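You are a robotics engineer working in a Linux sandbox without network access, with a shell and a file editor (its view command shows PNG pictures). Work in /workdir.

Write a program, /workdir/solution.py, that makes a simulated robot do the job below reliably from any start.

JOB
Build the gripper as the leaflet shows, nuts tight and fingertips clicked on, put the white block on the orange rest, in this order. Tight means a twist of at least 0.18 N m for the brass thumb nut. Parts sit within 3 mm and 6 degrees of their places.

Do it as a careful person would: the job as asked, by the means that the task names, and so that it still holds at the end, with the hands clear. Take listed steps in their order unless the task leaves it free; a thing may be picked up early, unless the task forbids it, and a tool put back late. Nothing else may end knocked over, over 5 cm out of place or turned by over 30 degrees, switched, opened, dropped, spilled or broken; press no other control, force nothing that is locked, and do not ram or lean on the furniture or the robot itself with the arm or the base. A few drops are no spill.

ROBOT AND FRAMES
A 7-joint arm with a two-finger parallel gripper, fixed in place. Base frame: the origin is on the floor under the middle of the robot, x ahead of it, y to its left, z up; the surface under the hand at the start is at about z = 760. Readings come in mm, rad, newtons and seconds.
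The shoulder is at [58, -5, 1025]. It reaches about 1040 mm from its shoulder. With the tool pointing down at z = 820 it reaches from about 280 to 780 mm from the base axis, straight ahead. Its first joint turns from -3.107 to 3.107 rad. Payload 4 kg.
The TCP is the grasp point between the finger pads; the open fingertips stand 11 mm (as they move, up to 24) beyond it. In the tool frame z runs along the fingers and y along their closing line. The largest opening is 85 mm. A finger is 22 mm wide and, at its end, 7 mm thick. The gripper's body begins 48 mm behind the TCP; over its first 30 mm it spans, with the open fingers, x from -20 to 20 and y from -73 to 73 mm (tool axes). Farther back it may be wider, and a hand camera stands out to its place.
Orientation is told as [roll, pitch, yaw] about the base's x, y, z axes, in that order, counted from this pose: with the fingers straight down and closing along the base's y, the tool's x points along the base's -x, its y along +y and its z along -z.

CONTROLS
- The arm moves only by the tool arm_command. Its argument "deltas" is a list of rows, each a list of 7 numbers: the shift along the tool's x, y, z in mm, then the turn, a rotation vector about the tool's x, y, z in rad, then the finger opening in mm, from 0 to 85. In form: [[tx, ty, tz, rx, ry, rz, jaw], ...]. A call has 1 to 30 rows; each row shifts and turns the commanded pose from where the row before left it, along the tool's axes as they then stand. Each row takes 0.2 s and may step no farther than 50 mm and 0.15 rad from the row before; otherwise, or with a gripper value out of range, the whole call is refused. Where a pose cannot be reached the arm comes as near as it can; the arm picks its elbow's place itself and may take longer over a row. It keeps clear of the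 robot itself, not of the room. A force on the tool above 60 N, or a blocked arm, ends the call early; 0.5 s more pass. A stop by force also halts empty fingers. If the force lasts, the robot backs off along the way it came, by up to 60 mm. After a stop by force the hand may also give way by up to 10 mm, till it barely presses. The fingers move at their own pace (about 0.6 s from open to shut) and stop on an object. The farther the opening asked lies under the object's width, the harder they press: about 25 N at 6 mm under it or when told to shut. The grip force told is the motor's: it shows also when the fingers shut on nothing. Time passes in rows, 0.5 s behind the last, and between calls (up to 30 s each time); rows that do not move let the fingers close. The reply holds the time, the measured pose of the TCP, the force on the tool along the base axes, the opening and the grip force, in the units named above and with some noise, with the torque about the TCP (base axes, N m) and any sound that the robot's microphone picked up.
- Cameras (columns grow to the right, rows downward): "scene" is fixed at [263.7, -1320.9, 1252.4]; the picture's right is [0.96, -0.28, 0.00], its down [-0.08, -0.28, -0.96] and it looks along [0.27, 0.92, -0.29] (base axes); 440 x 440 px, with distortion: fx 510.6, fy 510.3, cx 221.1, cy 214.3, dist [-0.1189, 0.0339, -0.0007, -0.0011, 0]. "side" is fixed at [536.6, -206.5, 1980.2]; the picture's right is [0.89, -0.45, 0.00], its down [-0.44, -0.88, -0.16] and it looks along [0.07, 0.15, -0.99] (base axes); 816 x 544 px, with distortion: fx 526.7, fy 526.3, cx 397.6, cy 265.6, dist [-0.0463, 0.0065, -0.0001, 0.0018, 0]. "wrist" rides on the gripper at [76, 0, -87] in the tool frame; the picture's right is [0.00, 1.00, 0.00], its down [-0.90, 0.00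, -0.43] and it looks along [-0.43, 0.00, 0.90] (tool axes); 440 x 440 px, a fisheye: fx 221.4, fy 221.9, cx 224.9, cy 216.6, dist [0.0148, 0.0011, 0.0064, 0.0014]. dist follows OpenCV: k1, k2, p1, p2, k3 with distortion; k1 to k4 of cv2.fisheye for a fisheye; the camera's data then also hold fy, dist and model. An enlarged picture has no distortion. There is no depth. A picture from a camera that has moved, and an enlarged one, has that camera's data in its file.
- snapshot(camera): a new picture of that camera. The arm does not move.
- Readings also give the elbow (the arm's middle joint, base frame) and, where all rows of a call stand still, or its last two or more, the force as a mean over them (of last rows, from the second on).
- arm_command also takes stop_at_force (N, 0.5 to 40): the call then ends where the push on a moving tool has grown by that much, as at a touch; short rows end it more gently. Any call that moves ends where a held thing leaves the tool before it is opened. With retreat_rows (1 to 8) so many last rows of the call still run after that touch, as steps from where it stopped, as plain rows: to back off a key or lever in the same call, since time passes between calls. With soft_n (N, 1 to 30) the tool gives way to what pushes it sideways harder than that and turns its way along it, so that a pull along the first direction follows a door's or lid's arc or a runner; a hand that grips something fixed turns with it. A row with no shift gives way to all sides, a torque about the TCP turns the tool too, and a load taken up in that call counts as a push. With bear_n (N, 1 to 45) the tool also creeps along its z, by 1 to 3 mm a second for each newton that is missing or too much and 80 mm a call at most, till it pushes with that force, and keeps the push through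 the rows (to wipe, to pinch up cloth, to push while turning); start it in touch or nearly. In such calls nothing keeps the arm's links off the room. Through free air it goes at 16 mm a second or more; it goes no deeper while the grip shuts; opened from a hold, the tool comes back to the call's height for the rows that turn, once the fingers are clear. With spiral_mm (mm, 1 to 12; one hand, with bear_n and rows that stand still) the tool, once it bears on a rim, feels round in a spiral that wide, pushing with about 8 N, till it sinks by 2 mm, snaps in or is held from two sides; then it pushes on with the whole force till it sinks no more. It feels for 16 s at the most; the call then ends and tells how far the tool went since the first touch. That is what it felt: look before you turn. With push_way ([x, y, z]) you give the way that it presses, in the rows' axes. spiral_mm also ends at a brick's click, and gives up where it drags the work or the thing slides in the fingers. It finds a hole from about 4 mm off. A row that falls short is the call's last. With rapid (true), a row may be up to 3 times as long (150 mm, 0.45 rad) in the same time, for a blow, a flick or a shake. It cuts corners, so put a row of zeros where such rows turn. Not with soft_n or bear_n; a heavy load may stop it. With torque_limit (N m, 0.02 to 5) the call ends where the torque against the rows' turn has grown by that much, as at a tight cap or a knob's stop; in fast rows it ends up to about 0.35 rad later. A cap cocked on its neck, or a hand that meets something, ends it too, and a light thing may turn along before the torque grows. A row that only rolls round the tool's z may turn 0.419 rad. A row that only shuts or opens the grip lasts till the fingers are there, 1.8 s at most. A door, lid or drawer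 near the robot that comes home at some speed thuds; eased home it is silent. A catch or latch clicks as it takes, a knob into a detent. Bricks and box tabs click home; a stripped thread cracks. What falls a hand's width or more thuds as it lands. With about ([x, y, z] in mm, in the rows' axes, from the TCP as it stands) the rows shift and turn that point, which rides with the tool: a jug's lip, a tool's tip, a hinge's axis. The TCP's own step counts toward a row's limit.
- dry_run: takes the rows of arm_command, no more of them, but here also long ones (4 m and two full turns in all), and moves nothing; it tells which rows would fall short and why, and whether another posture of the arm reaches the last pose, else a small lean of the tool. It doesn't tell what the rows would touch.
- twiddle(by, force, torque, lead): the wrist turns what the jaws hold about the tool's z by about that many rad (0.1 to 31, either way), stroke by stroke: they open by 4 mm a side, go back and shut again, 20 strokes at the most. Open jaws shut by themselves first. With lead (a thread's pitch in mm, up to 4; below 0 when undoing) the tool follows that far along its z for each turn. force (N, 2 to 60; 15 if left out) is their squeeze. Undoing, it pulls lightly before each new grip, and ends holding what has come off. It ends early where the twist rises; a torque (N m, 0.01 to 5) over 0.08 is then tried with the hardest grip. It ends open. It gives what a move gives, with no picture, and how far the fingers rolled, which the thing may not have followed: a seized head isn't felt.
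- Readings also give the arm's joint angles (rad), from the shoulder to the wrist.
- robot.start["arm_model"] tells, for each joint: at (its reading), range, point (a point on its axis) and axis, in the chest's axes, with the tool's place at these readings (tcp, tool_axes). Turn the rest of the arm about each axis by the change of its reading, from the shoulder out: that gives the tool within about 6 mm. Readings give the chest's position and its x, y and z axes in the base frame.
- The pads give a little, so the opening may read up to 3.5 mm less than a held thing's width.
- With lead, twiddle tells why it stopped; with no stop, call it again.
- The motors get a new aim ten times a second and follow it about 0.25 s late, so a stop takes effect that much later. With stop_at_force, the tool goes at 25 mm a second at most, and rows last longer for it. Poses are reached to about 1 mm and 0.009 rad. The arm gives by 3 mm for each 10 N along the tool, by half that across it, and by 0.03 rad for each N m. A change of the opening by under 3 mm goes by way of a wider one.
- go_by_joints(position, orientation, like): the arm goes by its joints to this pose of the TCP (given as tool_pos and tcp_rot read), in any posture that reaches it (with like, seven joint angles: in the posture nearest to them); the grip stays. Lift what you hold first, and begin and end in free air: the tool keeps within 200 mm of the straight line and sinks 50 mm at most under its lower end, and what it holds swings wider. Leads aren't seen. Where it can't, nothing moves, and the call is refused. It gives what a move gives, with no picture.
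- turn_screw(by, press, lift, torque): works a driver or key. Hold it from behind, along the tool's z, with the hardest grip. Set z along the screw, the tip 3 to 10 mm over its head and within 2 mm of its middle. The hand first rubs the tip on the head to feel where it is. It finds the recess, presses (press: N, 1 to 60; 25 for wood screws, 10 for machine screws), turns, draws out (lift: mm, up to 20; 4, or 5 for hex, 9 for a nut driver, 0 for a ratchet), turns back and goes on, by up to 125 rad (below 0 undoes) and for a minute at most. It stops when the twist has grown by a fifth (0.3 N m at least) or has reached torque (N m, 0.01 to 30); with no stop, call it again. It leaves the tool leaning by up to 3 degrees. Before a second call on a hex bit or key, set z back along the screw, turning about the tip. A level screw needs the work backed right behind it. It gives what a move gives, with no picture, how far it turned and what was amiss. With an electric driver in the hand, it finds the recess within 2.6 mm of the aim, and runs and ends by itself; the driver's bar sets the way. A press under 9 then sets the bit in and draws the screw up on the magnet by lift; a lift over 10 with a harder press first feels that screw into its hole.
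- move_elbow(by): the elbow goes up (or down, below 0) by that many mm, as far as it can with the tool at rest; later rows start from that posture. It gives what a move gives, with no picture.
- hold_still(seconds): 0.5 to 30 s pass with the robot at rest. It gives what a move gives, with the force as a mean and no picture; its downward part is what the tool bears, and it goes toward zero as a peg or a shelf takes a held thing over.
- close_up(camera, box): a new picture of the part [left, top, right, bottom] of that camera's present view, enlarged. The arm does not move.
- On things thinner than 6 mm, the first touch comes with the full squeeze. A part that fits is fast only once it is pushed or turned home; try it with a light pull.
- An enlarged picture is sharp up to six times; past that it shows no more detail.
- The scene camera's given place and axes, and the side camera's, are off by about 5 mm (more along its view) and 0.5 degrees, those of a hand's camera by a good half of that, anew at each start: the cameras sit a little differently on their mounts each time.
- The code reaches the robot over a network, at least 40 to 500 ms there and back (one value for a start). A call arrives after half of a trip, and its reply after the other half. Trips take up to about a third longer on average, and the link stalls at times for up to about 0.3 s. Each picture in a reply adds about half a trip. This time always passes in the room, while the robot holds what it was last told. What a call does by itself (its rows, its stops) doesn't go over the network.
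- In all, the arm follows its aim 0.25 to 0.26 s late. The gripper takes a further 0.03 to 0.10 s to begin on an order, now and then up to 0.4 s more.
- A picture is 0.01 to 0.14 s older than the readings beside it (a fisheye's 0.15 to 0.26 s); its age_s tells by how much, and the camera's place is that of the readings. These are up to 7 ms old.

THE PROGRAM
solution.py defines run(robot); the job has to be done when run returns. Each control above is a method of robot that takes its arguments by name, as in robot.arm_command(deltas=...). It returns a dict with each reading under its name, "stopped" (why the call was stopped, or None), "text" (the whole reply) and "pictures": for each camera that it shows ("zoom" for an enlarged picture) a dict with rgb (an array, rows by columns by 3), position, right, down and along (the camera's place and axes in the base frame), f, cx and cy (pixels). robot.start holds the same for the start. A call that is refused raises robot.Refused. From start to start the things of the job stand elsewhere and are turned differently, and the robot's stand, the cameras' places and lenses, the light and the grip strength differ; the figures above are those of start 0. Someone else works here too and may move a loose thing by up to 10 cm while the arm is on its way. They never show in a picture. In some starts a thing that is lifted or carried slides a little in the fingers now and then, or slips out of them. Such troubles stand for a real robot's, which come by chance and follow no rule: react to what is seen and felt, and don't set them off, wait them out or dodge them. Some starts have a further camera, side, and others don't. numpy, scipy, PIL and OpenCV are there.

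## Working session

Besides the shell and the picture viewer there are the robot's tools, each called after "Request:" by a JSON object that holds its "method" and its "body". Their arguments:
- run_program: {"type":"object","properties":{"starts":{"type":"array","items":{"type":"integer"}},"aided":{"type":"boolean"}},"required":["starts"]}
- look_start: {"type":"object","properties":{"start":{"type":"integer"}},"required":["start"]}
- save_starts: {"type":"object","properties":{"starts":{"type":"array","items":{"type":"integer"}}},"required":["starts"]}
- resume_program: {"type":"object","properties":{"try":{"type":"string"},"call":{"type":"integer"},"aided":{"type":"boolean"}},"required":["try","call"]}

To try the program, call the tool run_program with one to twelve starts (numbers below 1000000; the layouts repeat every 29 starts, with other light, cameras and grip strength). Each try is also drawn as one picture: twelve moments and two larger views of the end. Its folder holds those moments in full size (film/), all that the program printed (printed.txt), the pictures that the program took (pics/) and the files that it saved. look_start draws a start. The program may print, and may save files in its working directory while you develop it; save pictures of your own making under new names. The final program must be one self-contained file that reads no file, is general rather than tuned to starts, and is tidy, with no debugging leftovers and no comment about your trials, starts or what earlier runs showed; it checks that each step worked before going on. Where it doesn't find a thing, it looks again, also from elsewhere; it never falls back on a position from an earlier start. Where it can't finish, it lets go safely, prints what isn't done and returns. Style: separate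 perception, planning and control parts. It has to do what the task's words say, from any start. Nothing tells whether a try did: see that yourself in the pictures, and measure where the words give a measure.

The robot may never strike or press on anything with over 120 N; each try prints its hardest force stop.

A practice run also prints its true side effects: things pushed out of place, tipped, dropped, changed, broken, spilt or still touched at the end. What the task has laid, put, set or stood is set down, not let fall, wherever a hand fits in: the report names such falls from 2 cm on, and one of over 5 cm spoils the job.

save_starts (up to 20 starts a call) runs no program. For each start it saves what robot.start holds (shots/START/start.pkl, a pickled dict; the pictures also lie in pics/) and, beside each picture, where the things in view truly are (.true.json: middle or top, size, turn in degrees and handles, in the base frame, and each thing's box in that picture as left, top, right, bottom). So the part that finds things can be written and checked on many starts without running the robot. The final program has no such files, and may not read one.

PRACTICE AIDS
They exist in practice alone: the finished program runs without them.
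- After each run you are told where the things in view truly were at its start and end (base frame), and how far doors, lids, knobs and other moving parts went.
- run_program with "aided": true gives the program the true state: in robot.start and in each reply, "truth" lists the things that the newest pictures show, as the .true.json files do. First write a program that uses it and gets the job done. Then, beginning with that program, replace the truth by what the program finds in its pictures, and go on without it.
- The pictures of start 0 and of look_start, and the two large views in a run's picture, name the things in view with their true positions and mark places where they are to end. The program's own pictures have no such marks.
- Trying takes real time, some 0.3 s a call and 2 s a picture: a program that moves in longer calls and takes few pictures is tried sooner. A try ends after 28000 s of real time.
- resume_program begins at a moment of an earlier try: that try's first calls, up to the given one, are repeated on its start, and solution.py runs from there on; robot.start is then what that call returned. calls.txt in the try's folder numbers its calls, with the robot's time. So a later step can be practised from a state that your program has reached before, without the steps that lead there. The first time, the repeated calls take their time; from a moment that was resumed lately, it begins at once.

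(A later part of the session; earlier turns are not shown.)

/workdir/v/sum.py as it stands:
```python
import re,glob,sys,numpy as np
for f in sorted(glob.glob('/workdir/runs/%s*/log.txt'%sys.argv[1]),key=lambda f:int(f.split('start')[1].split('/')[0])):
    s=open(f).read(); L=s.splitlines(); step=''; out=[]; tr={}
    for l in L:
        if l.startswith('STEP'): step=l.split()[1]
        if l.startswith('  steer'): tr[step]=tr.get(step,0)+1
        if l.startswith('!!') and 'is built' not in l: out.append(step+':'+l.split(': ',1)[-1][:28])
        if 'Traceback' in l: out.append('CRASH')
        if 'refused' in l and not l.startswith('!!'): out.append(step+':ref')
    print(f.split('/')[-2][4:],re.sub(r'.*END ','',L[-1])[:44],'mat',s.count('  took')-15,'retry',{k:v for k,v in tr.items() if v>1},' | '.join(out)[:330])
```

Request:
{"method": "run_program", "body": {"starts": [100,101,102,103,104,105,106,107,108,109,110,111], "aided": false}}

```text
start 100: the program ran to its end; ended at 2446 s after 968 calls; force stops 0; side effects: none; picture: runs/031_start100/film.png
truly, at the start (base frame, mm): gripper jig middle [465.0, 90.0, 802.0], turned -90.0 degrees; gripper servo middle [377.0, 585.0, 783.0], turned 76.0 degrees; gear arm middle [360.0, 490.0, 780.0], turned 179.0 degrees; finger link middle [310.0, 249.0, 770.0], turned -40.0 degrees; gripper finger middle [515.0, -418.0, 768.0], turned 154.0 degrees; nylon spacer middle [349.0, -77.0, 770.0], turned 178.0 degrees; gear arm middle [471.0, 558.0, 770.0], turned 1.0 degrees; finger link middle [546.0, 312.0, 776.0], turned -73.0 degrees; gripper finger middle [417.0, -172.0, 778.0], turned -40.0 degrees; nylon spacer middle [327.0, -211.0, 780.0], turned -43.0 degrees; gear cover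 middle [333.0, -320.0, 774.0], turned -96.0 degrees; fingertip middle [534.0, -221.0, 778.0], turned -64.0 degrees; brass thumb nut middle [301.0, 34.0, 767.0], turned 135.0 degrees; fingertip middle [515.0, -118.0, 778.0], turned -25.0 degrees; brass thumb nut middle [357.0, 87.0, 767.0], turned -132.0 degrees; white block middle [726.0, 251.0, 883.0]
truly, at the end (base frame, mm): gripper jig middle [465.0, 90.0, 802.0], turned -90.0 degrees; gripper servo middle [484.0, 173.0, 797.0], turned -90.0 degrees; gear arm middle [495.0, 145.0, 822.0], turned -51.0 degrees; finger link middle [492.0, 110.0, 823.0], turned -50.0 degrees; gripper finger middle [507.0, 71.0, 829.0], turned -90.0 degrees; nylon spacer middle [502.0, 210.0, 810.0], turned -174.0 degrees; gear arm middle [435.0, 145.0, 823.0], turned -129.0 degrees; finger link middle [439.0, 110.0, 823.0], turned -129.0 degrees; gripper finger middle [425.0, 72.0, 829.0], turned -90.0 degrees; nylon spacer middle [428.0, 211.0, 810.0], turned -49.0 degrees; gear cover middle [465.0, 172.0, 824.0], turned -91.0 degrees; fingertip middle [437.0, 33.0, 837.0], turned 90.0 degrees; brass thumb nut middle [502.0, 211.0, 836.0], turned -90.0 degrees; fingertip middle [494.0, 33.0, 837.0], turned -90.0 degrees; brass thumb nut middle [428.0, 211.0, 836.0], turned -55.0 degrees; white block middle [465.0, 7.0, 836.0]
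The gripper is built and the block is on its rest.

start 101: the program ran to its end; ended at 2083 s after 749 calls; force stops 0; side effects: none; picture: runs/031_start101/film.png
truly, at the start (base frame, mm): gripper jig middle [515.0, 140.0, 802.0], turned -90.0 degrees; gripper servo middle [522.0, 424.0, 793.0], turned 160.0 degrees; gear arm middle [391.0, 432.0, 780.0], turned -80.0 degrees; finger link middle [569.0, 518.0, 780.0], turned 83.0 degrees; gripper finger middle [406.0, -187.0, 778.0], turned 11.0 degrees; nylon spacer middle [531.0, -80.0, 780.0], turned 49.0 degrees; gear arm middle [387.0, 586.0, 780.0], turned 67.0 degrees; finger link middle [536.0, 337.0, 780.0], turned -81.0 degrees; gripper finger middle [381.0, -297.0, 778.0], turned 34.0 degrees; nylon spacer middle [596.0, -215.0, 768.0], turned -89.0 degrees; gear cover middle [583.0, -382.0, 764.0], turned -38.0 degrees; fingertip middle [366.0, -107.0, 775.0], turned 179.0 degrees; brass thumb nut middle [389.0, 221.0, 767.0], turned 89.0 degrees; fingertip middle [408.0, 66.0, 769.0], turned -107.0 degrees; brass thumb nut middle [473.0, 613.0, 767.0], turned 41.0 degrees; white block middle [740.0, 303.0, 883.0]
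truly, at the end (base frame, mm): gripper jig middle [515.0, 140.0, 802.0], turned -90.0 degrees; gripper servo middle [534.0, 223.0, 797.0], turned -90.0 degrees; gear arm middle [545.0, 196.0, 822.0], turned -51.0 degrees; finger link middle [488.0, 159.0, 823.0], turned -129.0 degrees; gripper finger middle [556.0, 121.0, 829.0], turned -89.0 degrees; nylon spacer middle [553.0, 262.0, 810.0], turned -135.0 degrees; gear arm middle [485.0, 195.0, 823.0], turned -130.0 degrees; finger link middle [542.0, 160.0, 823.0], turned -51.0 degrees; gripper finger middle [474.0, 121.0, 829.0], turned -90.0 degrees; nylon spacer middle [478.0, 261.0, 810.0], turned -158.0 degrees; gear cover middle [516.0, 223.0, 824.0], turned -90.0 degrees; fingertip middle [486.0, 82.0, 837.0], turned -90.0 degrees; brass thumb nut middle [478.0, 261.0, 836.0], turned 178.0 degrees; fingertip middle [545.0, 82.0, 837.0], turned 90.0 degrees; brass thumb nut middle [552.0, 261.0, 836.0], turned -117.0 degrees; white block middle [515.0, 58.0, 836.0]
The gripper is built and the block is on its rest.

start 102: the program ran to its end; ended at 1799 s after 790 calls; force stops 0; side effects: none; picture: runs/031_start102/film.png
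truly, at the start (base frame, mm): gripper jig middle [415.0, 90.0, 802.0], turned -90.0 degrees; gripper servo middle [517.0, 468.0, 770.0], turned 109.0 degrees; gear arm middle [502.0, 547.0, 770.0], turned -78.0 degrees; finger link middle [268.0, 542.0, 770.0], turned -120.0 degrees; gripper finger middle [427.0, -169.0, 778.0], turned -86.0 degrees; nylon spacer middle [361.0, -93.0, 770.0], turned -155.0 degrees; gear arm middle [279.0, 234.0, 776.0], turned -107.0 degrees; finger link middle [376.0, 535.0, 780.0], turned 92.0 degrees; gripper finger middle [241.0, -65.0, 768.0], turned -50.0 degrees; nylon spacer middle [262.0, -389.0, 770.0], turned 66.0 degrees; gear cover middle [328.0, -245.0, 774.0], turned 24.0 degrees; fingertip middle [481.0, -252.0, 773.0], turned -86.0 degrees; brass thumb nut middle [415.0, 305.0, 777.0], turned -102.0 degrees; fingertip middle [268.0, 90.0, 769.0], turned -5.0 degrees; brass thumb nut middle [263.0, 462.0, 769.0], turned 146.0 degrees; white block middle [699.0, 216.0, 883.0]
truly, at the end (base frame, mm): gripper jig middle [415.0, 90.0, 802.0], turned -90.0 degrees; gripper servo middle [433.0, 173.0, 797.0], turned -90.0 degrees; gear arm middle [445.0, 146.0, 822.0], turned -51.0 degrees; finger link middle [442.0, 110.0, 823.0], turned -51.0 degrees; gripper finger middle [456.0, 72.0, 829.0], turned -90.0 degrees; nylon spacer middle [452.0, 211.0, 810.0], turned -122.0 degrees; gear arm middle [386.0, 146.0, 823.0], turned -129.0 degrees; finger link middle [389.0, 110.0, 823.0], turned -129.0 degrees; gripper finger middle [375.0, 72.0, 829.0], turned -90.0 degrees; nylon spacer middle [378.0, 211.0, 810.0], turned -27.0 degrees; gear cover middle [415.0, 172.0, 824.0], turned -90.0 degrees; fingertip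 middle [387.0, 33.0, 837.0], turned -89.0 degrees; brass thumb nut middle [452.0, 211.0, 836.0], turned 20.0 degrees; fingertip middle [444.0, 33.0, 838.0], turned 90.0 degrees; brass thumb nut middle [378.0, 211.0, 836.0], turned 45.0 degrees; white block middle [415.0, 7.0, 836.0]
The gripper is built and the block is on its rest.

start 103: the program ran to its end; ended at 1675 s after 637 calls; force stops 0; side effects: none; picture: runs/031_start103/film.png
truly, at the start (base frame, mm): gripper jig middle [465.0, 137.0, 802.0], turned -91.0 degrees; gripper servo middle [517.0, 511.0, 793.0], turned -134.0 degrees; gear arm middle [417.0, 420.0, 780.0], turned -157.0 degrees; finger link middle [477.0, 322.0, 780.0], turned 166.0 degrees; gripper finger middle [315.0, -17.0, 768.0], turned 92.0 degrees; nylon spacer middle [453.0, -109.0, 780.0], turned -92.0 degrees; gear arm middle [324.0, 526.0, 780.0], turned 103.0 degrees; finger link middle [393.0, 541.0, 780.0], turned -97.0 degrees; gripper finger middle [522.0, -222.0, 778.0], turned 161.0 degrees; nylon spacer middle [409.0, -102.0, 780.0], turned 100.0 degrees; gear cover middle [496.0, -388.0, 764.0], turned 25.0 degrees; fingertip middle [388.0, -337.0, 771.0], turned -153.0 degrees; brass thumb nut middle [543.0, 367.0, 773.0], turned 88.0 degrees; fingertip middle [301.0, -228.0, 769.0], turned -73.0 degrees; brass thumb nut middle [309.0, 387.0, 769.0], turned -23.0 degrees; white block middle [811.0, 264.0, 883.0]
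truly, at the end (base frame, mm): gripper jig middle [465.0, 138.0, 802.0], turned -91.0 degrees; gripper servo middle [485.0, 220.0, 797.0], turned -91.0 degrees; gear arm middle [496.0, 192.0, 822.0], turned -51.0 degrees; finger link middle [438.0, 159.0, 823.0], turned -132.0 degrees; gripper finger middle [506.0, 118.0, 829.0], turned -92.0 degrees; nylon spacer middle [430.0, 261.0, 810.0], turned -149.0 degrees; gear arm middle [436.0, 194.0, 823.0], turned -132.0 degrees; finger link middle [492.0, 157.0, 823.0], turned -51.0 degrees; gripper finger middle [423.0, 121.0, 829.0], turned -91.0 degrees; nylon spacer middle [504.0, 259.0, 810.0], turned -80.0 degrees; gear cover middle [467.0, 221.0, 824.0], turned -92.0 degrees; fingertip middle [492.0, 80.0, 838.0], turned 88.0 degrees; brass thumb nut middle [431.0, 260.0, 836.0], turned -93.0 degrees; fingertip middle [434.0, 81.0, 837.0], turned -91.0 degrees; brass thumb nut middle [505.0, 258.0, 836.0], turned -135.0 degrees; white block middle [463.0, 57.0, 836.0]
The gripper is built and the block is on its rest.

start 104: the program ran to its end; ended at 2062 s after 791 calls; force stops 0; side effects: none; picture: runs/031_start104/film.png
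truly, at the start (base frame, mm): gripper jig middle [522.0, 45.0, 802.0], turned -92.0 degrees; gripper servo middle [470.0, 285.0, 793.0], turned 54.0 degrees; gear arm middle [374.0, 307.0, 781.0], turned -21.0 degrees; finger link middle [439.0, 469.0, 780.0], turned 113.0 degrees; gripper finger middle [341.0, -290.0, 768.0], turned 103.0 degrees; nylon spacer middle [604.0, -428.0, 770.0], turned -83.0 degrees; gear arm middle [599.0, 459.0, 770.0], turned 102.0 degrees; finger link middle [508.0, 529.0, 770.0], turned -39.0 degrees; gripper finger middle [362.0, 18.0, 768.0], turned -118.0 degrees; nylon spacer middle [503.0, -115.0, 768.0], turned 5.0 degrees; gear cover middle [414.0, -425.0, 772.0], turned 1.0 degrees; fingertip middle [506.0, -435.0, 771.0], turned 167.0 degrees; brass thumb nut middle [409.0, 183.0, 767.0], turned 99.0 degrees; fingertip middle [492.0, -187.0, 778.0], turned 96.0 degrees; brass thumb nut middle [404.0, 113.0, 767.0], turned 157.0 degrees; white block middle [723.0, 168.0, 883.0]
truly, at the end (base frame, mm): gripper jig middle [522.0, 46.0, 802.0], turned -92.0 degrees; gripper servo middle [544.0, 127.0, 797.0], turned -93.0 degrees; gear arm middle [555.0, 100.0, 822.0], turned -52.0 degrees; finger link middle [497.0, 67.0, 823.0], turned -133.0 degrees; gripper finger middle [564.0, 26.0, 829.0], turned -92.0 degrees; nylon spacer middle [491.0, 168.0, 810.0], turned -166.0 degrees; gear arm middle [494.0, 102.0, 823.0], turned -133.0 degrees; finger link middle [550.0, 64.0, 823.0], turned -52.0 degrees; gripper finger middle [480.0, 29.0, 829.0], turned -91.0 degrees; nylon spacer middle [565.0, 165.0, 810.0], turned 165.0 degrees; gear cover middle [526.0, 128.0, 824.0], turned -93.0 degrees; fingertip middle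 [550.0, -12.0, 837.0], turned 88.0 degrees; brass thumb nut middle [490.0, 168.0, 836.0], turned 143.0 degrees; fingertip middle [492.0, -10.0, 837.0], turned -92.0 degrees; brass thumb nut middle [564.0, 165.0, 836.0], turned -63.0 degrees; white block middle [520.0, -37.0, 836.0]
The gripper is built and the block is on its rest.

start 105: the program ran to its end; ended at 1860 s after 772 calls; force stops 0; side effects: none; picture: runs/031_start105/film.png
truly, at the start (base frame, mm): gripper jig middle [448.0, 92.0, 802.0], turned -94.0 degrees; gripper servo middle [566.0, 375.0, 770.0], turned 141.0 degrees; gear arm middle [492.0, 434.0, 780.0], turned -175.0 degrees; finger link middle [514.0, 525.0, 780.0], turned -174.0 degrees; gripper finger middle [492.0, -213.0, 778.0], turned -93.0 degrees; nylon spacer middle [423.0, -307.0, 780.0], turned 153.0 degrees; gear arm middle [441.0, 333.0, 780.0], turned -159.0 degrees; finger link middle [316.0, 391.0, 777.0], turned 110.0 degrees; gripper finger middle [427.0, -166.0, 778.0], turned -88.0 degrees; nylon spacer middle [376.0, -192.0, 780.0], turned -148.0 degrees; gear cover middle [404.0, -398.0, 770.0], turned -84.0 degrees; fingertip middle [555.0, -266.0, 769.0], turned 87.0 degrees; brass thumb nut middle [306.0, 470.0, 767.0], turned 164.0 degrees; fingertip middle [320.0, 35.0, 769.0], turned 37.0 degrees; brass thumb nut middle [472.0, 565.0, 767.0], turned -81.0 degrees; white block middle [669.0, 237.0, 883.0]
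truly, at the end (base frame, mm): gripper jig middle [448.0, 92.0, 802.0], turned -94.0 degrees; gripper servo middle [472.0, 173.0, 797.0], turned -94.0 degrees; gear arm middle [482.0, 144.0, 822.0], turned -54.0 degrees; finger link middle [476.0, 110.0, 823.0], turned -53.0 degrees; gripper finger middle [489.0, 71.0, 829.0], turned -94.0 degrees; nylon spacer middle [494.0, 210.0, 810.0], turned 42.0 degrees; gear arm middle [422.0, 150.0, 823.0], turned -134.0 degrees; finger link middle [422.0, 114.0, 823.0], turned -134.0 degrees; gripper finger middle [405.0, 78.0, 829.0], turned -94.0 degrees; nylon spacer middle [419.0, 215.0, 810.0], turned 125.0 degrees; gear cover middle [454.0, 175.0, 824.0], turned -94.0 degrees; fingertip middle [414.0, 38.0, 837.0], turned 86.0 degrees; brass thumb nut middle [494.0, 210.0, 836.0], turned -128.0 degrees; fingertip middle [474.0, 33.0, 837.0], turned 83.0 degrees; brass thumb nut middle [420.0, 215.0, 836.0], turned 49.0 degrees; white block middle [442.0, 10.0, 836.0]
The gripper is built and the block is on its rest.

start 106: the program ran to its end; ended at 2072 s after 725 calls; force stops 0; side effects: none; picture: runs/031_start106/film.png
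truly, at the start (base frame, mm): gripper jig middle [466.0, 78.0, 802.0], turned -94.0 degrees; gripper servo middle [313.0, 445.0, 770.0], turned -63.0 degrees; gear arm middle [356.0, 568.0, 770.0], turned 107.0 degrees; finger link middle [467.0, 523.0, 780.0], turned 117.0 degrees; gripper finger middle [513.0, -242.0, 778.0], turned 58.0 degrees; nylon spacer middle [300.0, -250.0, 770.0], turned -141.0 degrees; gear arm middle [434.0, 349.0, 780.0], turned -90.0 degrees; finger link middle [506.0, 246.0, 766.0], turned 3.0 degrees; gripper finger middle [518.0, -376.0, 768.0], turned -178.0 degrees; nylon spacer middle [373.0, -401.0, 770.0], turned -110.0 degrees; gear cover middle [378.0, -282.0, 774.0], turned 90.0 degrees; fingertip middle [326.0, -53.0, 769.0], turned -176.0 degrees; brass thumb nut middle [342.0, 191.0, 767.0], turned 55.0 degrees; fingertip middle [360.0, -177.0, 778.0], turned -135.0 degrees; brass thumb nut middle [297.0, 336.0, 767.0], turned -32.0 degrees; white block middle [708.0, 227.0, 883.0]
truly, at the end (base frame, mm): gripper jig middle [465.0, 78.0, 802.0], turned -93.0 degrees; gripper servo middle [488.0, 159.0, 797.0], turned -93.0 degrees; gear arm middle [499.0, 131.0, 822.0], turned -52.0 degrees; finger link middle [493.0, 96.0, 823.0], turned -53.0 degrees; gripper finger middle [506.0, 57.0, 829.0], turned -95.0 degrees; nylon spacer middle [435.0, 201.0, 810.0], turned 27.0 degrees; gear arm middle [438.0, 135.0, 823.0], turned -133.0 degrees; finger link middle [439.0, 99.0, 823.0], turned -133.0 degrees; gripper finger middle [423.0, 62.0, 829.0], turned -94.0 degrees; nylon spacer middle [509.0, 196.0, 810.0], turned 98.0 degrees; gear cover middle [469.0, 160.0, 824.0], turned -94.0 degrees; fingertip middle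 [491.0, 19.0, 837.0], turned -94.0 degrees; brass thumb nut middle [509.0, 196.0, 836.0], turned 87.0 degrees; fingertip middle [432.0, 22.0, 837.0], turned 87.0 degrees; brass thumb nut middle [436.0, 201.0, 836.0], turned -45.0 degrees; white block middle [460.0, -4.0, 836.0]
The gripper is built and the block is on its rest.

start 107: the program ran to its end; ended at 1676 s after 682 calls; force stops 0; side effects: none; picture: runs/031_start107/film.png
truly, at the start (base frame, mm): gripper jig middle [560.0, 73.0, 802.0], turned -91.0 degrees; gripper servo middle [455.0, 271.0, 793.0], turned 174.0 degrees; gear arm middle [498.0, 588.0, 770.0], turned 163.0 degrees; finger link middle [412.0, 491.0, 778.0], turned -6.0 degrees; gripper finger middle [597.0, -161.0, 778.0], turned -90.0 degrees; nylon spacer middle [593.0, -387.0, 770.0], turned -173.0 degrees; gear arm middle [522.0, 288.0, 780.0], turned 110.0 degrees; finger link middle [636.0, 566.0, 766.0], turned -56.0 degrees; gripper finger middle [523.0, -161.0, 778.0], turned -90.0 degrees; nylon spacer middle [395.0, -238.0, 770.0], turned -178.0 degrees; gear cover middle [475.0, -393.0, 770.0], turned 156.0 degrees; fingertip middle [403.0, -98.0, 769.0], turned 24.0 degrees; brass thumb nut middle [444.0, 15.0, 767.0], turned 80.0 degrees; fingertip middle [516.0, -283.0, 778.0], turned -145.0 degrees; brass thumb nut middle [441.0, 160.0, 767.0], turned 125.0 degrees; white block middle [798.0, 210.0, 883.0]
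truly, at the end (base frame, mm): gripper jig middle [560.0, 74.0, 802.0], turned -91.0 degrees; gripper servo middle [579.0, 157.0, 797.0], turned -91.0 degrees; gear arm middle [590.0, 129.0, 822.0], turned -51.0 degrees; finger link middle [533.0, 94.0, 823.0], turned -132.0 degrees; gripper finger middle [601.0, 55.0, 829.0], turned -91.0 degrees; nylon spacer middle [524.0, 196.0, 810.0], turned -19.0 degrees; gear arm middle [530.0, 130.0, 823.0], turned -132.0 degrees; finger link middle [587.0, 93.0, 823.0], turned -51.0 degrees; gripper finger middle [517.0, 57.0, 829.0], turned -91.0 degrees; nylon spacer middle [599.0, 195.0, 810.0], turned -47.0 degrees; gear cover middle [561.0, 156.0, 824.0], turned -91.0 degrees; fingertip middle [588.0, 16.0, 837.0], turned -91.0 degrees; brass thumb nut middle [525.0, 195.0, 836.0], turned -166.0 degrees; fingertip middle [529.0, 18.0, 837.0], turned 89.0 degrees; brass thumb nut middle [599.0, 194.0, 836.0], turned -169.0 degrees; white block middle [558.0, -8.0, 836.0]
The gripper is built and the block is on its rest.

start 108: the program ran to its end; ended at 1603 s after 673 calls; force stops 0; side effects: none; picture: runs/031_start108/film.png
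truly, at the start (base frame, mm): gripper jig middle [465.0, 40.0, 802.0], turned -90.0 degrees; gripper servo middle [578.0, 266.0, 770.0], turned 63.0 degrees; gear arm middle [532.0, 473.0, 778.0], turned 40.0 degrees; finger link middle [301.0, 156.0, 770.0], turned -109.0 degrees; gripper finger middle [522.0, -247.0, 778.0], turned -80.0 degrees; nylon spacer middle [345.0, -244.0, 780.0], turned -123.0 degrees; gear arm middle [529.0, 360.0, 780.0], turned -5.0 degrees; finger link middle [390.0, 385.0, 780.0], turned -128.0 degrees; gripper finger middle [476.0, -478.0, 774.0], turned -106.0 degrees; nylon spacer middle [554.0, -356.0, 770.0], turned 93.0 degrees; gear cover middle [350.0, -373.0, 774.0], turned 34.0 degrees; fingertip middle [339.0, 69.0, 769.0], turned -62.0 degrees; brass thumb nut middle [342.0, -40.0, 767.0], turned -100.0 degrees; fingertip middle [445.0, -265.0, 778.0], turned -1.0 degrees; brass thumb nut middle [308.0, 538.0, 767.0], turned 153.0 degrees; white block middle [696.0, 182.0, 883.0]
truly, at the end (base frame, mm): gripper jig middle [465.0, 40.0, 802.0], turned -90.0 degrees; gripper servo middle [483.0, 124.0, 797.0], turned -90.0 degrees; gear arm middle [494.0, 96.0, 822.0], turned -51.0 degrees; finger link middle [438.0, 60.0, 823.0], turned -129.0 degrees; gripper finger middle [505.0, 21.0, 829.0], turned -90.0 degrees; nylon spacer middle [427.0, 161.0, 810.0], turned -176.0 degrees; gear arm middle [435.0, 95.0, 823.0], turned -129.0 degrees; finger link middle [491.0, 60.0, 823.0], turned -51.0 degrees; gripper finger middle [424.0, 21.0, 829.0], turned -90.0 degrees; nylon spacer middle [501.0, 162.0, 810.0], turned -135.0 degrees; gear cover middle [465.0, 123.0, 824.0], turned -90.0 degrees; fingertip middle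 [493.0, -18.0, 837.0], turned 90.0 degrees; brass thumb nut middle [502.0, 161.0, 836.0], turned 3.0 degrees; fingertip middle [436.0, -18.0, 837.0], turned -90.0 degrees; brass thumb nut middle [428.0, 161.0, 836.0], turned -80.0 degrees; white block middle [465.0, -42.0, 836.0]
The gripper is built and the block is on its rest.

start 109: the program ran to its end; ended at 1783 s after 695 calls; force stops 0; side effects: none; picture: runs/031_start109/film.png
truly, at the start (base frame, mm): gripper jig middle [420.0, 204.0, 802.0], turned -91.0 degrees; gripper servo middle [456.0, 633.0, 793.0], turned 11.0 degrees; gear arm middle [487.0, 435.0, 780.0], turned -140.0 degrees; finger link middle [277.0, 662.0, 766.0], turned -173.0 degrees; gripper finger middle [345.0, -205.0, 778.0], turned 159.0 degrees; nylon spacer middle [392.0, -285.0, 770.0], turned 72.0 degrees; gear arm middle [347.0, 424.0, 780.0], turned 90.0 degrees; finger link middle [255.0, 342.0, 770.0], turned -134.0 degrees; gripper finger middle [373.0, -61.0, 778.0], turned -90.0 degrees; nylon spacer middle [496.0, -102.0, 770.0], turned 147.0 degrees; gear cover middle [495.0, -308.0, 769.0], turned -70.0 degrees; fingertip middle [501.0, -192.0, 774.0], turned 159.0 degrees; brass thumb nut middle [276.0, 523.0, 777.0], turned 148.0 degrees; fingertip middle [251.0, 200.0, 769.0], turned 143.0 degrees; brass thumb nut middle [370.0, 550.0, 777.0], turned -149.0 degrees; white block middle [703.0, 331.0, 883.0]
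truly, at the end (base frame, mm): gripper jig middle [420.0, 205.0, 802.0], turned -91.0 degrees; gripper servo middle [440.0, 288.0, 797.0], turned -91.0 degrees; gear arm middle [451.0, 260.0, 822.0], turned -51.0 degrees; finger link middle [394.0, 226.0, 823.0], turned -132.0 degrees; gripper finger middle [461.0, 187.0, 829.0], turned -91.0 degrees; nylon spacer middle [385.0, 327.0, 810.0], turned -19.0 degrees; gear arm middle [391.0, 261.0, 823.0], turned -132.0 degrees; finger link middle [447.0, 225.0, 823.0], turned -50.0 degrees; gripper finger middle [379.0, 188.0, 829.0], turned -91.0 degrees; nylon spacer middle [460.0, 325.0, 810.0], turned 18.0 degrees; gear cover middle [421.0, 287.0, 824.0], turned -91.0 degrees; fingertip middle [390.0, 149.0, 838.0], turned 89.0 degrees; brass thumb nut middle [459.0, 325.0, 836.0], turned -155.0 degrees; fingertip middle [448.0, 148.0, 837.0], turned 89.0 degrees; brass thumb nut middle [385.0, 326.0, 836.0], turned -61.0 degrees; white block middle [420.0, 124.0, 836.0]
The gripper is built and the block is on its rest.

start 110: the program ran to its end; ended at 2020 s after 792 calls; force stops 0; side effects: none; picture: runs/031_start110/film.png
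truly, at the start (base frame, mm): gripper jig middle [565.0, 90.0, 802.0], turned -90.0 degrees; gripper servo middle [670.0, 489.0, 770.0], turned 114.0 degrees; gear arm middle [623.0, 573.0, 770.0], turned -10.0 degrees; finger link middle [584.0, 277.0, 780.0], turned 138.0 degrees; gripper finger middle [464.0, -146.0, 778.0], turned -75.0 degrees; nylon spacer middle [612.0, -420.0, 770.0], turned 118.0 degrees; gear arm middle [405.0, 184.0, 770.0], turned 87.0 degrees; finger link middle [438.0, 261.0, 770.0], turned 3.0 degrees; gripper finger middle [650.0, -314.0, 776.0], turned -176.0 degrees; nylon spacer middle [553.0, -244.0, 780.0], turned -71.0 degrees; gear cover middle [422.0, -297.0, 774.0], turned -111.0 degrees; fingertip middle [550.0, -298.0, 778.0], turned 27.0 degrees; brass thumb nut middle [469.0, 393.0, 777.0], turned -26.0 degrees; fingertip middle [562.0, -401.0, 769.0], turned -105.0 degrees; brass thumb nut middle [401.0, 512.0, 767.0], turned 125.0 degrees; white block middle [772.0, 234.0, 883.0]
truly, at the end (base frame, mm): gripper jig middle [565.0, 90.0, 802.0], turned -90.0 degrees; gripper servo middle [583.0, 173.0, 797.0], turned -91.0 degrees; gear arm middle [594.0, 146.0, 822.0], turned -51.0 degrees; finger link middle [538.0, 110.0, 823.0], turned -131.0 degrees; gripper finger middle [606.0, 71.0, 829.0], turned -88.0 degrees; nylon spacer middle [603.0, 211.0, 810.0], turned 178.0 degrees; gear arm middle [535.0, 146.0, 823.0], turned -130.0 degrees; finger link middle [592.0, 110.0, 823.0], turned -51.0 degrees; gripper finger middle [524.0, 72.0, 829.0], turned -89.0 degrees; nylon spacer middle [528.0, 212.0, 810.0], turned -166.0 degrees; gear cover middle [566.0, 172.0, 824.0], turned -90.0 degrees; fingertip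 middle [595.0, 32.0, 837.0], turned -90.0 degrees; brass thumb nut middle [528.0, 211.0, 836.0], turned 126.0 degrees; fingertip middle [536.0, 33.0, 837.0], turned 90.0 degrees; brass thumb nut middle [602.0, 211.0, 836.0], turned 10.0 degrees; white block middle [566.0, 7.0, 836.0]
The gripper is built and the block is on its rest.

start 111: the program ran to its end; ended at 1795 s after 683 calls; force stops 0; side effects: none; picture: runs/031_start111/film.png
truly, at the start (base frame, mm): gripper jig middle [518.0, 78.0, 802.0], turned -95.0 degrees; gripper servo middle [535.0, 283.0, 793.0], turned -101.0 degrees; gear arm middle [600.0, 314.0, 770.0], turned -102.0 degrees; finger link middle [367.0, 259.0, 770.0], turned -18.0 degrees; gripper finger middle [598.0, -356.0, 778.0], turned -99.0 degrees; nylon spacer middle [351.0, -292.0, 770.0], turned 170.0 degrees; gear arm middle [403.0, 579.0, 770.0], turned -158.0 degrees; finger link middle [385.0, 467.0, 780.0], turned 41.0 degrees; gripper finger middle [481.0, -165.0, 778.0], turned -89.0 degrees; nylon spacer middle [532.0, -388.0, 768.0], turned -9.0 degrees; gear cover middle [437.0, -287.0, 774.0], turned 91.0 degrees; fingertip middle [518.0, -281.0, 778.0], turned 101.0 degrees; brass thumb nut middle [390.0, 182.0, 767.0], turned 73.0 degrees; fingertip middle [583.0, -253.0, 778.0], turned 160.0 degrees; brass thumb nut middle [534.0, 402.0, 777.0], turned -117.0 degrees; white block middle [747.0, 209.0, 883.0]
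truly, at the end (base frame, mm): gripper jig middle [519.0, 78.0, 802.0], turned -95.0 degrees; gripper servo middle [545.0, 160.0, 797.0], turned -95.0 degrees; gear arm middle [554.0, 132.0, 822.0], turned -56.0 degrees; finger link middle [547.0, 96.0, 823.0], turned -55.0 degrees; gripper finger middle [558.0, 57.0, 829.0], turned -95.0 degrees; nylon spacer middle [493.0, 203.0, 810.0], turned -36.0 degrees; gear arm middle [494.0, 137.0, 823.0], turned -136.0 degrees; finger link middle [494.0, 101.0, 823.0], turned -136.0 degrees; gripper finger middle [476.0, 65.0, 829.0], turned -95.0 degrees; nylon spacer middle [567.0, 196.0, 810.0], turned 26.0 degrees; gear cover middle [526.0, 161.0, 824.0], turned -95.0 degrees; fingertip middle [543.0, 19.0, 837.0], turned 84.0 degrees; brass thumb nut middle [567.0, 195.0, 836.0], turned 157.0 degrees; fingertip middle [485.0, 25.0, 837.0], turned -96.0 degrees; brass thumb nut middle [493.0, 202.0, 836.0], turned 147.0 degrees; white block middle [512.0, -3.0, 836.0]
The gripper is built and the block is on its rest.
```

```bash
cd /workdir; python v/sum.py 031; ls runs/031_start100; grep -h twiddle runs/031_start10[0-3]/log.txt | cut -c1-330; grep -h "twiddl" runs/031_start10[0-1]/log.txt | cut -c1-400
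```

```text
start100 call 968 clock 2446 real 4041 cpu 290 mat 3 retry {} 2:it slipped out of the finger | 2:the arm did not get where it | 8:the arm did not get where it | 8:ref | 10:it is not tight on the cover
start101 call 749 clock 2083 real 3326 cpu 197 mat 1 retry {} 8:the fingers did not get a go | 8:ref
start102 call 790 clock 1799 real 3117 cpu 202 mat 6 retry {} :ref | :ref | 1:the arm did not get where it | 6:the arm did not get where it
start103 call 637 clock 1675 real 2941 cpu 139 mat 2 retry {} 
start104 call 791 clock 2062 real 3439 cpu 214 mat 3 retry {} 7:ref | 10:it is not tight on the cover
start105 call 772 clock 1860 real 3129 cpu 182 mat 5 retry {} 7:the arm did not get where it | 9:the arm did not get where it
start106 call 725 clock 2072 real 3378 cpu 177 mat 2 retry {} 0:ref
start107 call 682 clock 1675 real 2927 cpu 156 mat 2 retry {} 3:ref | 11:it is no longer where it was
start108 call 673 clock 1603 real 2834 cpu 163 mat 2 retry {'9': 2} 
start109 call 695 clock 1783 real 3026 cpu 159 mat 2 retry {} 4:ref
start110 call 792 clock 2020 real 3180 cpu 173 mat 5 retry {} 1:it is no longer where it was
start111 call 683 clock 1794 real 2960 cpu 157 mat 3 retry {} 
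aim.txt
calls.txt
film
film.png
log.txt
pics
printed.txt
solution.py
state0.pkl
state1.pkl
state10.pkl
state11.pkl
state12.pkl
state13.pkl
state14.pkl
state2.pkl
state3.pkl
state4.pkl
state5.pkl
state6.pkl
state7.pkl
state8.pkl
state9.pkl
vw
   #774 twiddle {'by': 31, 'force': 15, 'torque': 0.25, 'lead': 1.0} z861.5 F [-0.3  0.4  0.7] Tz 0.01 w38.8 g0  {'fingers rolled': 16.232, 'strokes': 6}
   #776 twiddle {'by': 31, 'force': 15, 'torque': 0.25, 'lead': 1.0} z860.3 F [ 0.2  0.4 -0.1] Tz -0.03 w38.4 g0  {'fingers rolled': 15.708, 'strokes': 6}
   #778 twiddle {'by': 31, 'force': 15, 'torque': 0.25, 'lead': 1.0} z859.9 F [ 0.3  1.1  0.4] Tz -0.02 w38.4 g0  {'fingers rolled': 7.557, 'strokes': 7}
   #780 twiddle {'by': 31, 'force': 15, 'torque': 0.25, 'lead': 1.0} z862.0 F [ 0.9  0.3  0.1] Tz 0.02 w38.4 g0  {'fingers rolled': 7.47, 'strokes': 8}
   #798 twiddle {'by': 31, 'force': 15, 'torque': 0.25, 'lead': 1.0} z857.8 F [-0.4  0.2 -0.1] Tz 0.03 w39.5 g0  {'fingers rolled': 8.988, 'strokes': 10}
   #800 twiddle {'by': 31, 'force': 15, 'torque': 0.25, 'lead': 1.0} z858.0 F [ 0.8 -0.4 -0.5] Tz 0.02 w38.9 g0 the twist at the wrist rose to the torque asked for {'fingers rolled': 7.156, 'strokes': 8}
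   #850 twiddle {'by': 31, 'force': 15, 'torque': 0.25, 'lead': 1.0} z861.4 F [ 0.3  0.7  0.3] Tz 0.02 w39.8 g0  {'fingers rolled': 16.406, 'strokes': 6}
   #852 twiddle {'by': 31, 'force': 15, 'torque': 0.25, 'lead': 1.0} z860.2 F [ 0.  -0.5  0.1] Tz 0.00 w39.8 g0  {'fingers rolled': 15.708, 'strokes': 6}
   #854 twiddle {'by': 31, 'force': 15, 'torque': 0.25, 'lead': 1.0} z859.5 F [-0.3 -1.3  0.6] Tz 0.00 w39.9 g0 the twist at the wrist rose to the torque asked for {'fingers rolled': 5.62, 'strokes': 4}
   #581 twiddle {'by': 31, 'force': 15, 'torque': 0.25, 'lead': 1.0} z861.6 F [-0.3 -1.  -0.9] Tz -0.02 w38.7 g0  {'fingers rolled': 15.882, 'strokes': 6}
   #583 twiddle {'by': 31, 'force': 15, 'torque': 0.25, 'lead': 1.0} z859.4 F [ 0.   0.2 -0.4] Tz 0.00 w39.1 g0  {'fingers rolled': 15.708, 'strokes': 6}
   #585 twiddle {'by': 31, 'force': 15, 'torque': 0.25, 'lead': 1.0} z858.4 F [-0.9 -0.2 -0.6] Tz 0.01 w39.7 g0 the twist at the wrist rose to the torque asked for {'fingers rolled': 6.51, 'strokes': 5}
   #632 twiddle {'by': 31, 'force': 15, 'torque': 0.25, 'lead': 1.0} z860.6 F [ 0.2  0.3  0.3] Tz 0.00 w38.5 g0  {'fingers rolled': 16.057, 'strokes': 6}
   #634 twiddle {'by': 31, 'force': 15, 'torque': 0.25, 'lead': 1.0} z858.3 F [ 0.  -0.1  0.2] Tz 0.01 w38.5 g0  {'fingers rolled': 15.708, 'strokes': 6}
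   #636 twiddle {'by': 31, 'force': 15, 'torque': 0.25, 'lead': 1.0} z857.6 F [-0.2 -0.2  1.2] Tz -0.01 w38.5 g0 the twist at the wrist rose to the torque asked for {'fingers rolled': 5.62, 'strokes': 4}
   #614 twiddle {'by': 31, 'force': 15, 'torque': 0.25, 'lead': 1.0} z860.8 F [-0.3  0.3 -0.2] Tz 0.04 w38.1 g0  {'fingers rolled': 16.232, 'strokes': 6}
   #616 twiddle {'by': 31, 'force': 15, 'torque': 0.25, 'lead': 1.0} z858.4 F [ 0.4  0.  -0.3] Tz 0.00 w38.1 g0  {'fingers rolled': 15.708, 'strokes': 6}
   #618 twiddle {'by': 31, 'force': 15, 'torque': 0.25, 'lead': 1.0} z857.3 F [ 0.2  0.4  0.4] Tz -0.01 w38.1 g0 the twist at the wrist rose to the torque asked for {'fingers rolled': 5.603, 'strokes': 4}
   #669 twiddle {'by': 31, 'force': 15, 'torque': 0.25, 'lead': 1.0} z861.4 F [-0.2 -0.3 -0.1] Tz 0.00 w38.8 g0  {'fingers rolled': 16.406, 'strokes': 6}
   #671 twiddle {'by': 31, 'force': 15, 'torque': 0.25, 'lead': 1.0} z860.0 F [ 0.3  0.2  1. ] Tz -0.04 w38.4 g0  {'fingers rolled': 15.708, 'strokes': 6}
   #673 twiddle {'by': 31, 'force': 15, 'torque': 0.25, 'lead': 1.0} z859.3 F [-0.2  0.2  0.6] Tz -0.03 w38.1 g0 the twist at the wrist rose to the torque asked for {'fingers rolled': 5.603, 'strokes': 4}
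   #418 twiddle {'by': 31, 'force': 15, 'torque': 0.25, 'lead': 1.0} z861.1 F [ 0.  -0.2 -0.1] Tz -0.04 w39.6 g0  {'fingers rolled': 16.057, 'strokes': 6}
   #420 twiddle {'by': 31, 'force': 15, 'torque': 0.25, 'lead': 1.0} z858.6 F [-0.5 -0.6 -0.2] Tz -0.02 w38.5 g0  {'fingers rolled': 15.708, 'strokes': 6}
   #422 twiddle {'by': 31, 'force': 15, 'torque': 0.25, 'lead': 1.0} z858.1 F [-0.3  0.8  0.2] Tz 0.02 w38.7 g0 the twist at the wrist rose to the torque asked for {'fingers rolled': 6.51, 'strokes': 5}
   #491 twiddle {'by': 31, 'force': 15, 'torque': 0.25, 'lead': 1.0} z861.1 F [ 0.1 -0.8 -0.4] Tz 0.01 w38.4 g0  {'fingers rolled': 16.232, 'strokes': 6}
   #493 twiddle {'by': 31, 'force': 15, 'torque': 0.25, 'lead': 1.0} z858.8 F [ 0.3  0.4  0.1] Tz 0.01 w38.4 g0  {'fingers rolled': 15.708, 'strokes': 6}
   #495 twiddle {'by': 31, 'force': 15, 'torque': 0.25, 'lead': 1.0} z860.1 F [ 0.3 -0.1  0.2] Tz 0.03 w59.0 g0  {'fingers rolled': 10.123, 'strokes': 6}
   #497 twiddle {'by': 31, 'force': 15, 'torque': 0.25, 'lead': 1.0} z852.5 F [ 0.3 -0.5 -1. ] Tz -0.02 w39.3 g0 the twist at the wrist rose to the torque asked for {'fingers rolled': 0.681, 'strokes': 4}
   #774 twiddle {'by': 31, 'force': 15, 'torque': 0.25, 'lead': 1.0} z861.5 F [-0.3  0.4  0.7] Tz 0.01 w38.8 g0  {'fingers rolled': 16.232, 'strokes': 6}
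   #776 twiddle {'by': 31, 'force': 15, 'torque': 0.25, 'lead': 1.0} z860.3 F [ 0.2  0.4 -0.1] Tz -0.03 w38.4 g0  {'fingers rolled': 15.708, 'strokes': 6}
   #778 twiddle {'by': 31, 'force': 15, 'torque': 0.25, 'lead': 1.0} z859.9 F [ 0.3  1.1  0.4] Tz -0.02 w38.4 g0  {'fingers rolled': 7.557, 'strokes': 7}
   #780 twiddle {'by': 31, 'force': 15, 'torque': 0.25, 'lead': 1.0} z862.0 F [ 0.9  0.3  0.1] Tz 0.02 w38.4 g0  {'fingers rolled': 7.47, 'strokes': 8}
   #798 twiddle {'by': 31, 'force': 15, 'torque': 0.25, 'lead': 1.0} z857.8 F [-0.4  0.2 -0.1] Tz 0.03 w39.5 g0  {'fingers rolled': 8.988, 'strokes': 10}
   #800 twiddle {'by': 31, 'force': 15, 'torque': 0.25, 'lead': 1.0} z858.0 F [ 0.8 -0.4 -0.5] Tz 0.02 w38.9 g0 the twist at the wrist rose to the torque asked for {'fingers rolled': 7.156, 'strokes': 8}
   #850 twiddle {'by': 31, 'force': 15, 'torque': 0.25, 'lead': 1.0} z861.4 F [ 0.3  0.7  0.3] Tz 0.02 w39.8 g0  {'fingers rolled': 16.406, 'strokes': 6}
   #852 twiddle {'by': 31, 'force': 15, 'torque': 0.25, 'lead': 1.0} z860.2 F [ 0.  -0.5  0.1] Tz 0.00 w39.8 g0  {'fingers rolled': 15.708, 'strokes': 6}
   #854 twiddle {'by': 31, 'force': 15, 'torque': 0.25, 'lead': 1.0} z859.5 F [-0.3 -1.3  0.6] Tz 0.00 w39.9 g0 the twist at the wrist rose to the torque asked for {'fingers rolled': 5.62, 'strokes': 4}
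   #581 twiddle {'by': 31, 'force': 15, 'torque': 0.25, 'lead': 1.0} z861.6 F [-0.3 -1.  -0.9] Tz -0.02 w38.7 g0  {'fingers rolled': 15.882, 'strokes': 6}
   #583 twiddle {'by': 31, 'force': 15, 'torque': 0.25, 'lead': 1.0} z859.4 F [ 0.   0.2 -0.4] Tz 0.00 w39.1 g0  {'fingers rolled': 15.708, 'strokes': 6}
   #585 twiddle {'by': 31, 'force': 15, 'torque': 0.25, 'lead': 1.0} z858.4 F [-0.9 -0.2 -0.6] Tz 0.01 w39.7 g0 the twist at the wrist rose to the torque asked for {'fingers rolled': 6.51, 'strokes': 5}
   #632 twiddle {'by': 31, 'force': 15, 'torque': 0.25, 'lead': 1.0} z860.6 F [ 0.2  0.3  0.3] Tz 0.00 w38.5 g0  {'fingers rolled': 16.057, 'strokes': 6}
   #634 twiddle {'by': 31, 'force': 15, 'torque': 0.25, 'lead': 1.0} z858.3 F [ 0.  -0.1  0.2] Tz 0.01 w38.5 g0  {'fingers rolled': 15.708, 'strokes': 6}
   #636 twiddle {'by': 31, 'force': 15, 'torque': 0.25, 'lead': 1.0} z857.6 F [-0.2 -0.2  1.2] Tz -0.01 w38.5 g0 the twist at the wrist rose to the torque asked for {'fingers rolled': 5.62, 'strokes': 4}
```

View /workdir/runs/031_start105/film.png

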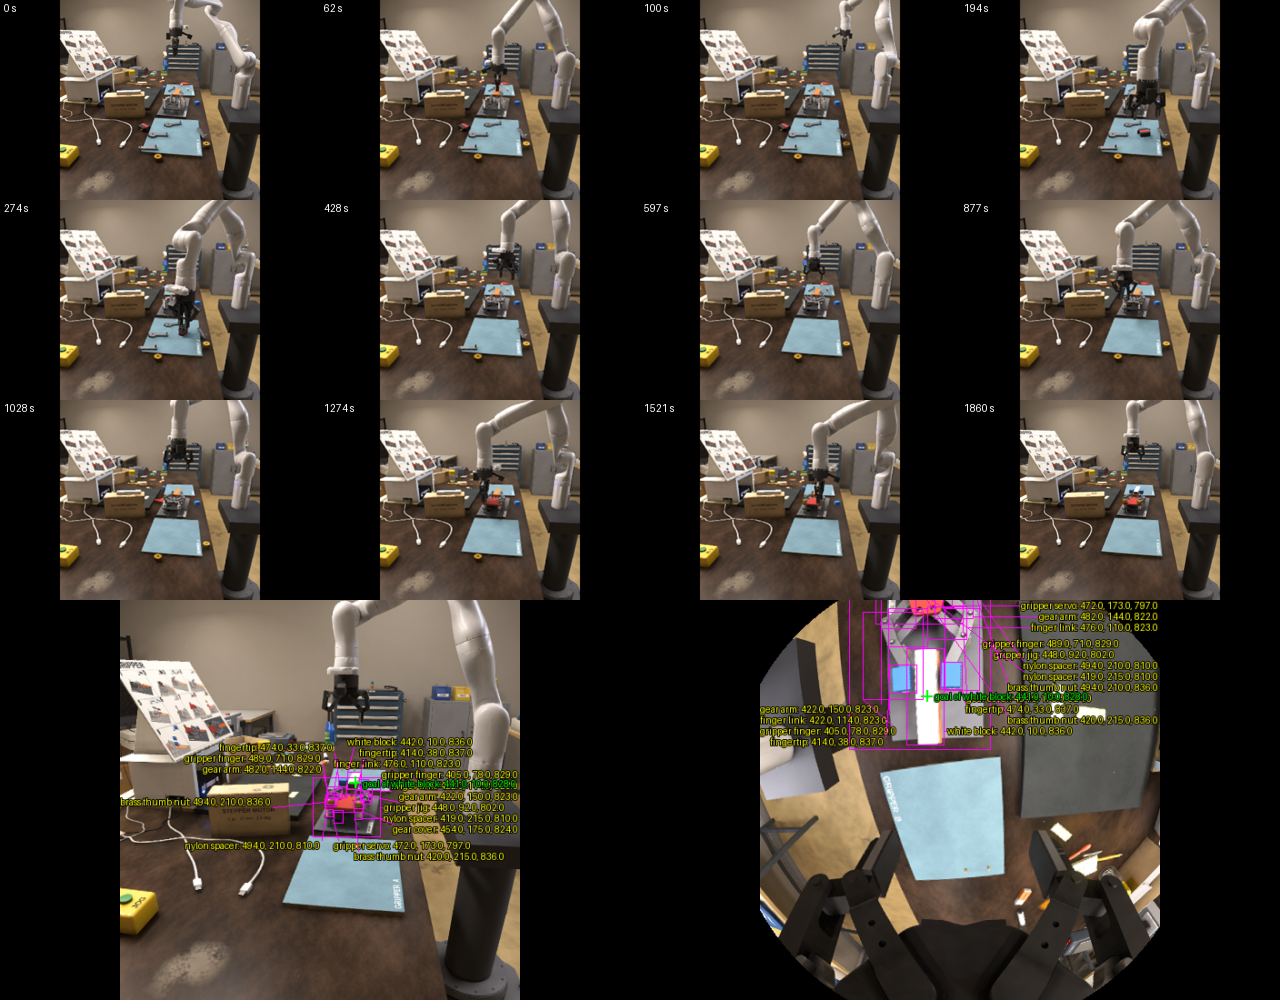

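```bash
cd /workdir; for s in 100 101 102 103 104 105 106 107 108 109 110 111; do echo -n "$s: "; grep -h "twiddle" runs/031_start$s/log.txt | sed -E "s/.*\} z([0-9.]+) .* w([0-9.]+) g[0-9]+ (the twist)?.*rolled': ([-0-9.]+), 'strokes': ([0-9]+).*/\1,w\2,\4\/\5\3;/" | sed 's/the twist/ T/' | tr '\n' ' '; echo; done; grep -n -i twiddle runs/031_start103/calls.txt | cut -c1-300; sed -n '/^STEP 11/,/^STEP 12/p' runs/031_start103/log.txt | cut -c1-220; ls runs/031_start103/pics | head -5;  ls runs/031_start103/pics | wc -l
```

```text
100: 861.5,w38.8,16.232/6; 860.3,w38.4,15.708/6; 859.9,w38.4,7.557/7; 862.0,w38.4,7.47/8; 857.8,w39.5,8.988/10; 858.0,w38.9,7.156/8 T; 861.4,w39.8,16.406/6; 860.2,w39.8,15.708/6; 859.5,w39.9,5.62/4 T; 
101: 861.6,w38.7,15.882/6; 859.4,w39.1,15.708/6; 858.4,w39.7,6.51/5 T; 860.6,w38.5,16.057/6; 858.3,w38.5,15.708/6; 857.6,w38.5,5.62/4 T; 
102: 860.8,w38.1,16.232/6; 858.4,w38.1,15.708/6; 857.3,w38.1,5.603/4 T; 861.4,w38.8,16.406/6; 860.0,w38.4,15.708/6; 859.3,w38.1,5.603/4 T; 
103: 861.1,w39.6,16.057/6; 858.6,w38.5,15.708/6; 858.1,w38.7,6.51/5 T; 861.1,w38.4,16.232/6; 858.8,w38.4,15.708/6; 860.1,w59.0,10.123/6; 852.5,w39.3,0.681/4 T; 
104: 860.8,w39.5,16.057/6; 859.2,w38.5,15.708/6; 858.2,w38.5,7.47/6; 858.5,w38.5,6.266/9; 856.1,w38.4,0.035/2 T; 860.9,w38.7,16.232/6; 858.9,w39.6,15.708/6; 858.7,w38.9,11.38/8 T; 
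105: 860.8,w38.6,16.232/6; 858.7,w38.6,15.708/6; 858.0,w37.9,5.603/4 T; 859.6,w38.0,16.406/6; 857.8,w38.0,15.708/6; 856.6,w38.0,5.62/4 T; 
106: 859.9,w39.1,16.232/6; 858.6,w39.1,15.533/6; 857.9,w39.7,7.47/6; 858.4,w38.8,3.142/8 T; 861.0,w38.5,16.406/6; 859.1,w38.5,15.708/6; 858.2,w38.7,6.597/8 T; 
107: 860.7,w38.2,15.882/6; 859.0,w38.2,15.708/6; 857.8,w38.2,6.51/5 T; 860.4,w38.5,16.057/6; 858.5,w38.5,15.708/6; 858.0,w38.5,5.812/4 T; 
108: 861.1,w38.5,16.232/6; 860.0,w38.1,15.708/6; 859.1,w38.3,5.62/4 T; 860.8,w38.0,16.406/6; 859.0,w38.0,15.708/6; 858.2,w38.4,5.603/4 T; 
109: 860.6,w38.3,16.057/6; 858.4,w38.3,15.708/6; 858.3,w38.3,6.283/5 T; 861.0,w38.4,16.232/6; 859.8,w38.4,15.708/6; 859.2,w38.4,5.62/4 T; 
110: 861.0,w38.4,15.882/6; 860.1,w38.4,15.708/6; 859.6,w38.4,6.51/5 T; 860.9,w38.4,16.057/6; 860.2,w39.2,15.708/6; 859.8,w38.5,6.301/5 T; 
111: 861.3,w38.5,15.882/6; 858.8,w38.5,15.708/6; 858.6,w38.5,6.51/5 T; 860.3,w38.8,16.232/6; 858.7,w38.8,15.708/6; 858.2,w39.0,6.301/5 T; 
418:418 913.8 s twiddle
420:420 986.0 s twiddle
422:422 1037.4 s twiddle
491:491 1228.6 s twiddle
493:493 1301.9 s twiddle
495:495 1373.5 s twiddle
497:497 1407.3 s twiddle
STEP 11 thumb nut call 430 clock 1046 real 1792 cpu 112
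  id v103 thumb nut g0.68 [ 542.  367.  773.] t90  1s
  to_seat None
  to_mat 1.6(g0.1 s0.4 e1.1) w26 o36/32 lean 23/55 0s
  confirm v105 d[-0.1 -0.1  0.6] r[ 0.2 -0.2  0. ] 
  took w25.1 g21
  hand v106 g0.84 d [-0.1 -0.1  0.1] r [ 0.  -0.1 -0. ]  aim d[-2.5  0.8 -1.7] r[ 0.   0.1 -0.1]
   #449 arm_com {'stop_at_force': 2.5} z794.5 F [ 0.5 -0.3  0.7] Tz 0.01 w25.1 g21 stopped in row 11: FORCE 
  id v107 thumb nut g0.63 [ 463.  395.  778.] t0  1s
  to_seat 0.0(g0.0 s0.0 e0.0) w26 o36/32 lean 0/0 0s
  confirm v109 d[ 0.4  0.4 -0. ] r[-0.  0.  0.] 
  took w25.7 g21
  hand v110 g0.76 d [-0.4 -0.  -0.1] r [ 0.   0.2 -0. ]  aim d[ 0.5 -0.4 -0.1] r[-0.  -0.1 -0.2]
  steer [-0.2 -0.  -0.4]
  slide [ 0.5 -0.4  0.3] F [ 2.9 -0.7  1.5]
  hand v111 g0.73 d [ 0.  -0.   0.2] r [ 0.   0.2  0. ]  aim d[-0.1  0.4 -1.6] r[-0.1  0.2 -0.2]
  inspect v112 g0.74 d[ 0.1  0.  -0. ] r[-0.  -0.   3.2] 
  inspect v114 g0.71 d[ 0.1  0.   6.5] r[ 0.   0.1  2.2] 
   #491 twiddle {'by': 31, 'force': 15, 'torque': 0.25, 'lead': 1.0} z861.1 F [ 0.1 -0.8 -0.4] Tz 0.01 w38.4 g0  {'fingers rolled': 16.232, 'strokes': 6}
   #493 twiddle {'by': 31, 'force': 15, 'torque': 0.25, 'lead': 1.0} z858.8 F [ 0.3  0.4  0.1] Tz 0.01 w38.4 g0  {'fingers rolled': 15.708, 'strokes': 6}
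   #495 twiddle {'by': 31, 'force': 15, 'torque': 0.25, 'lead': 1.0} z860.1 F [ 0.3 -0.1  0.2] Tz 0.03 w59.0 g0  {'fingers rolled': 10.123, 'strokes': 6}
   #497 twiddle {'by': 31, 'force': 15, 'torque': 0.25, 'lead': 1.0} z852.5 F [ 0.3 -0.5 -1. ] Tz -0.02 w39.3 g0 the twist at the wrist rose to the torque asked for {'fingers rolled': 0.681, 'strokes': 4}
  inspect v116 g0.70 d[-0.9  0.1  0. ] r[ 0.  0. -1.] 
STEP 12 fingertip call 506 clock 1423 real 2433 cpu 120
000_scene.json
000_scene.png
000_side.json
000_side.png
000_wrist.json
294
```

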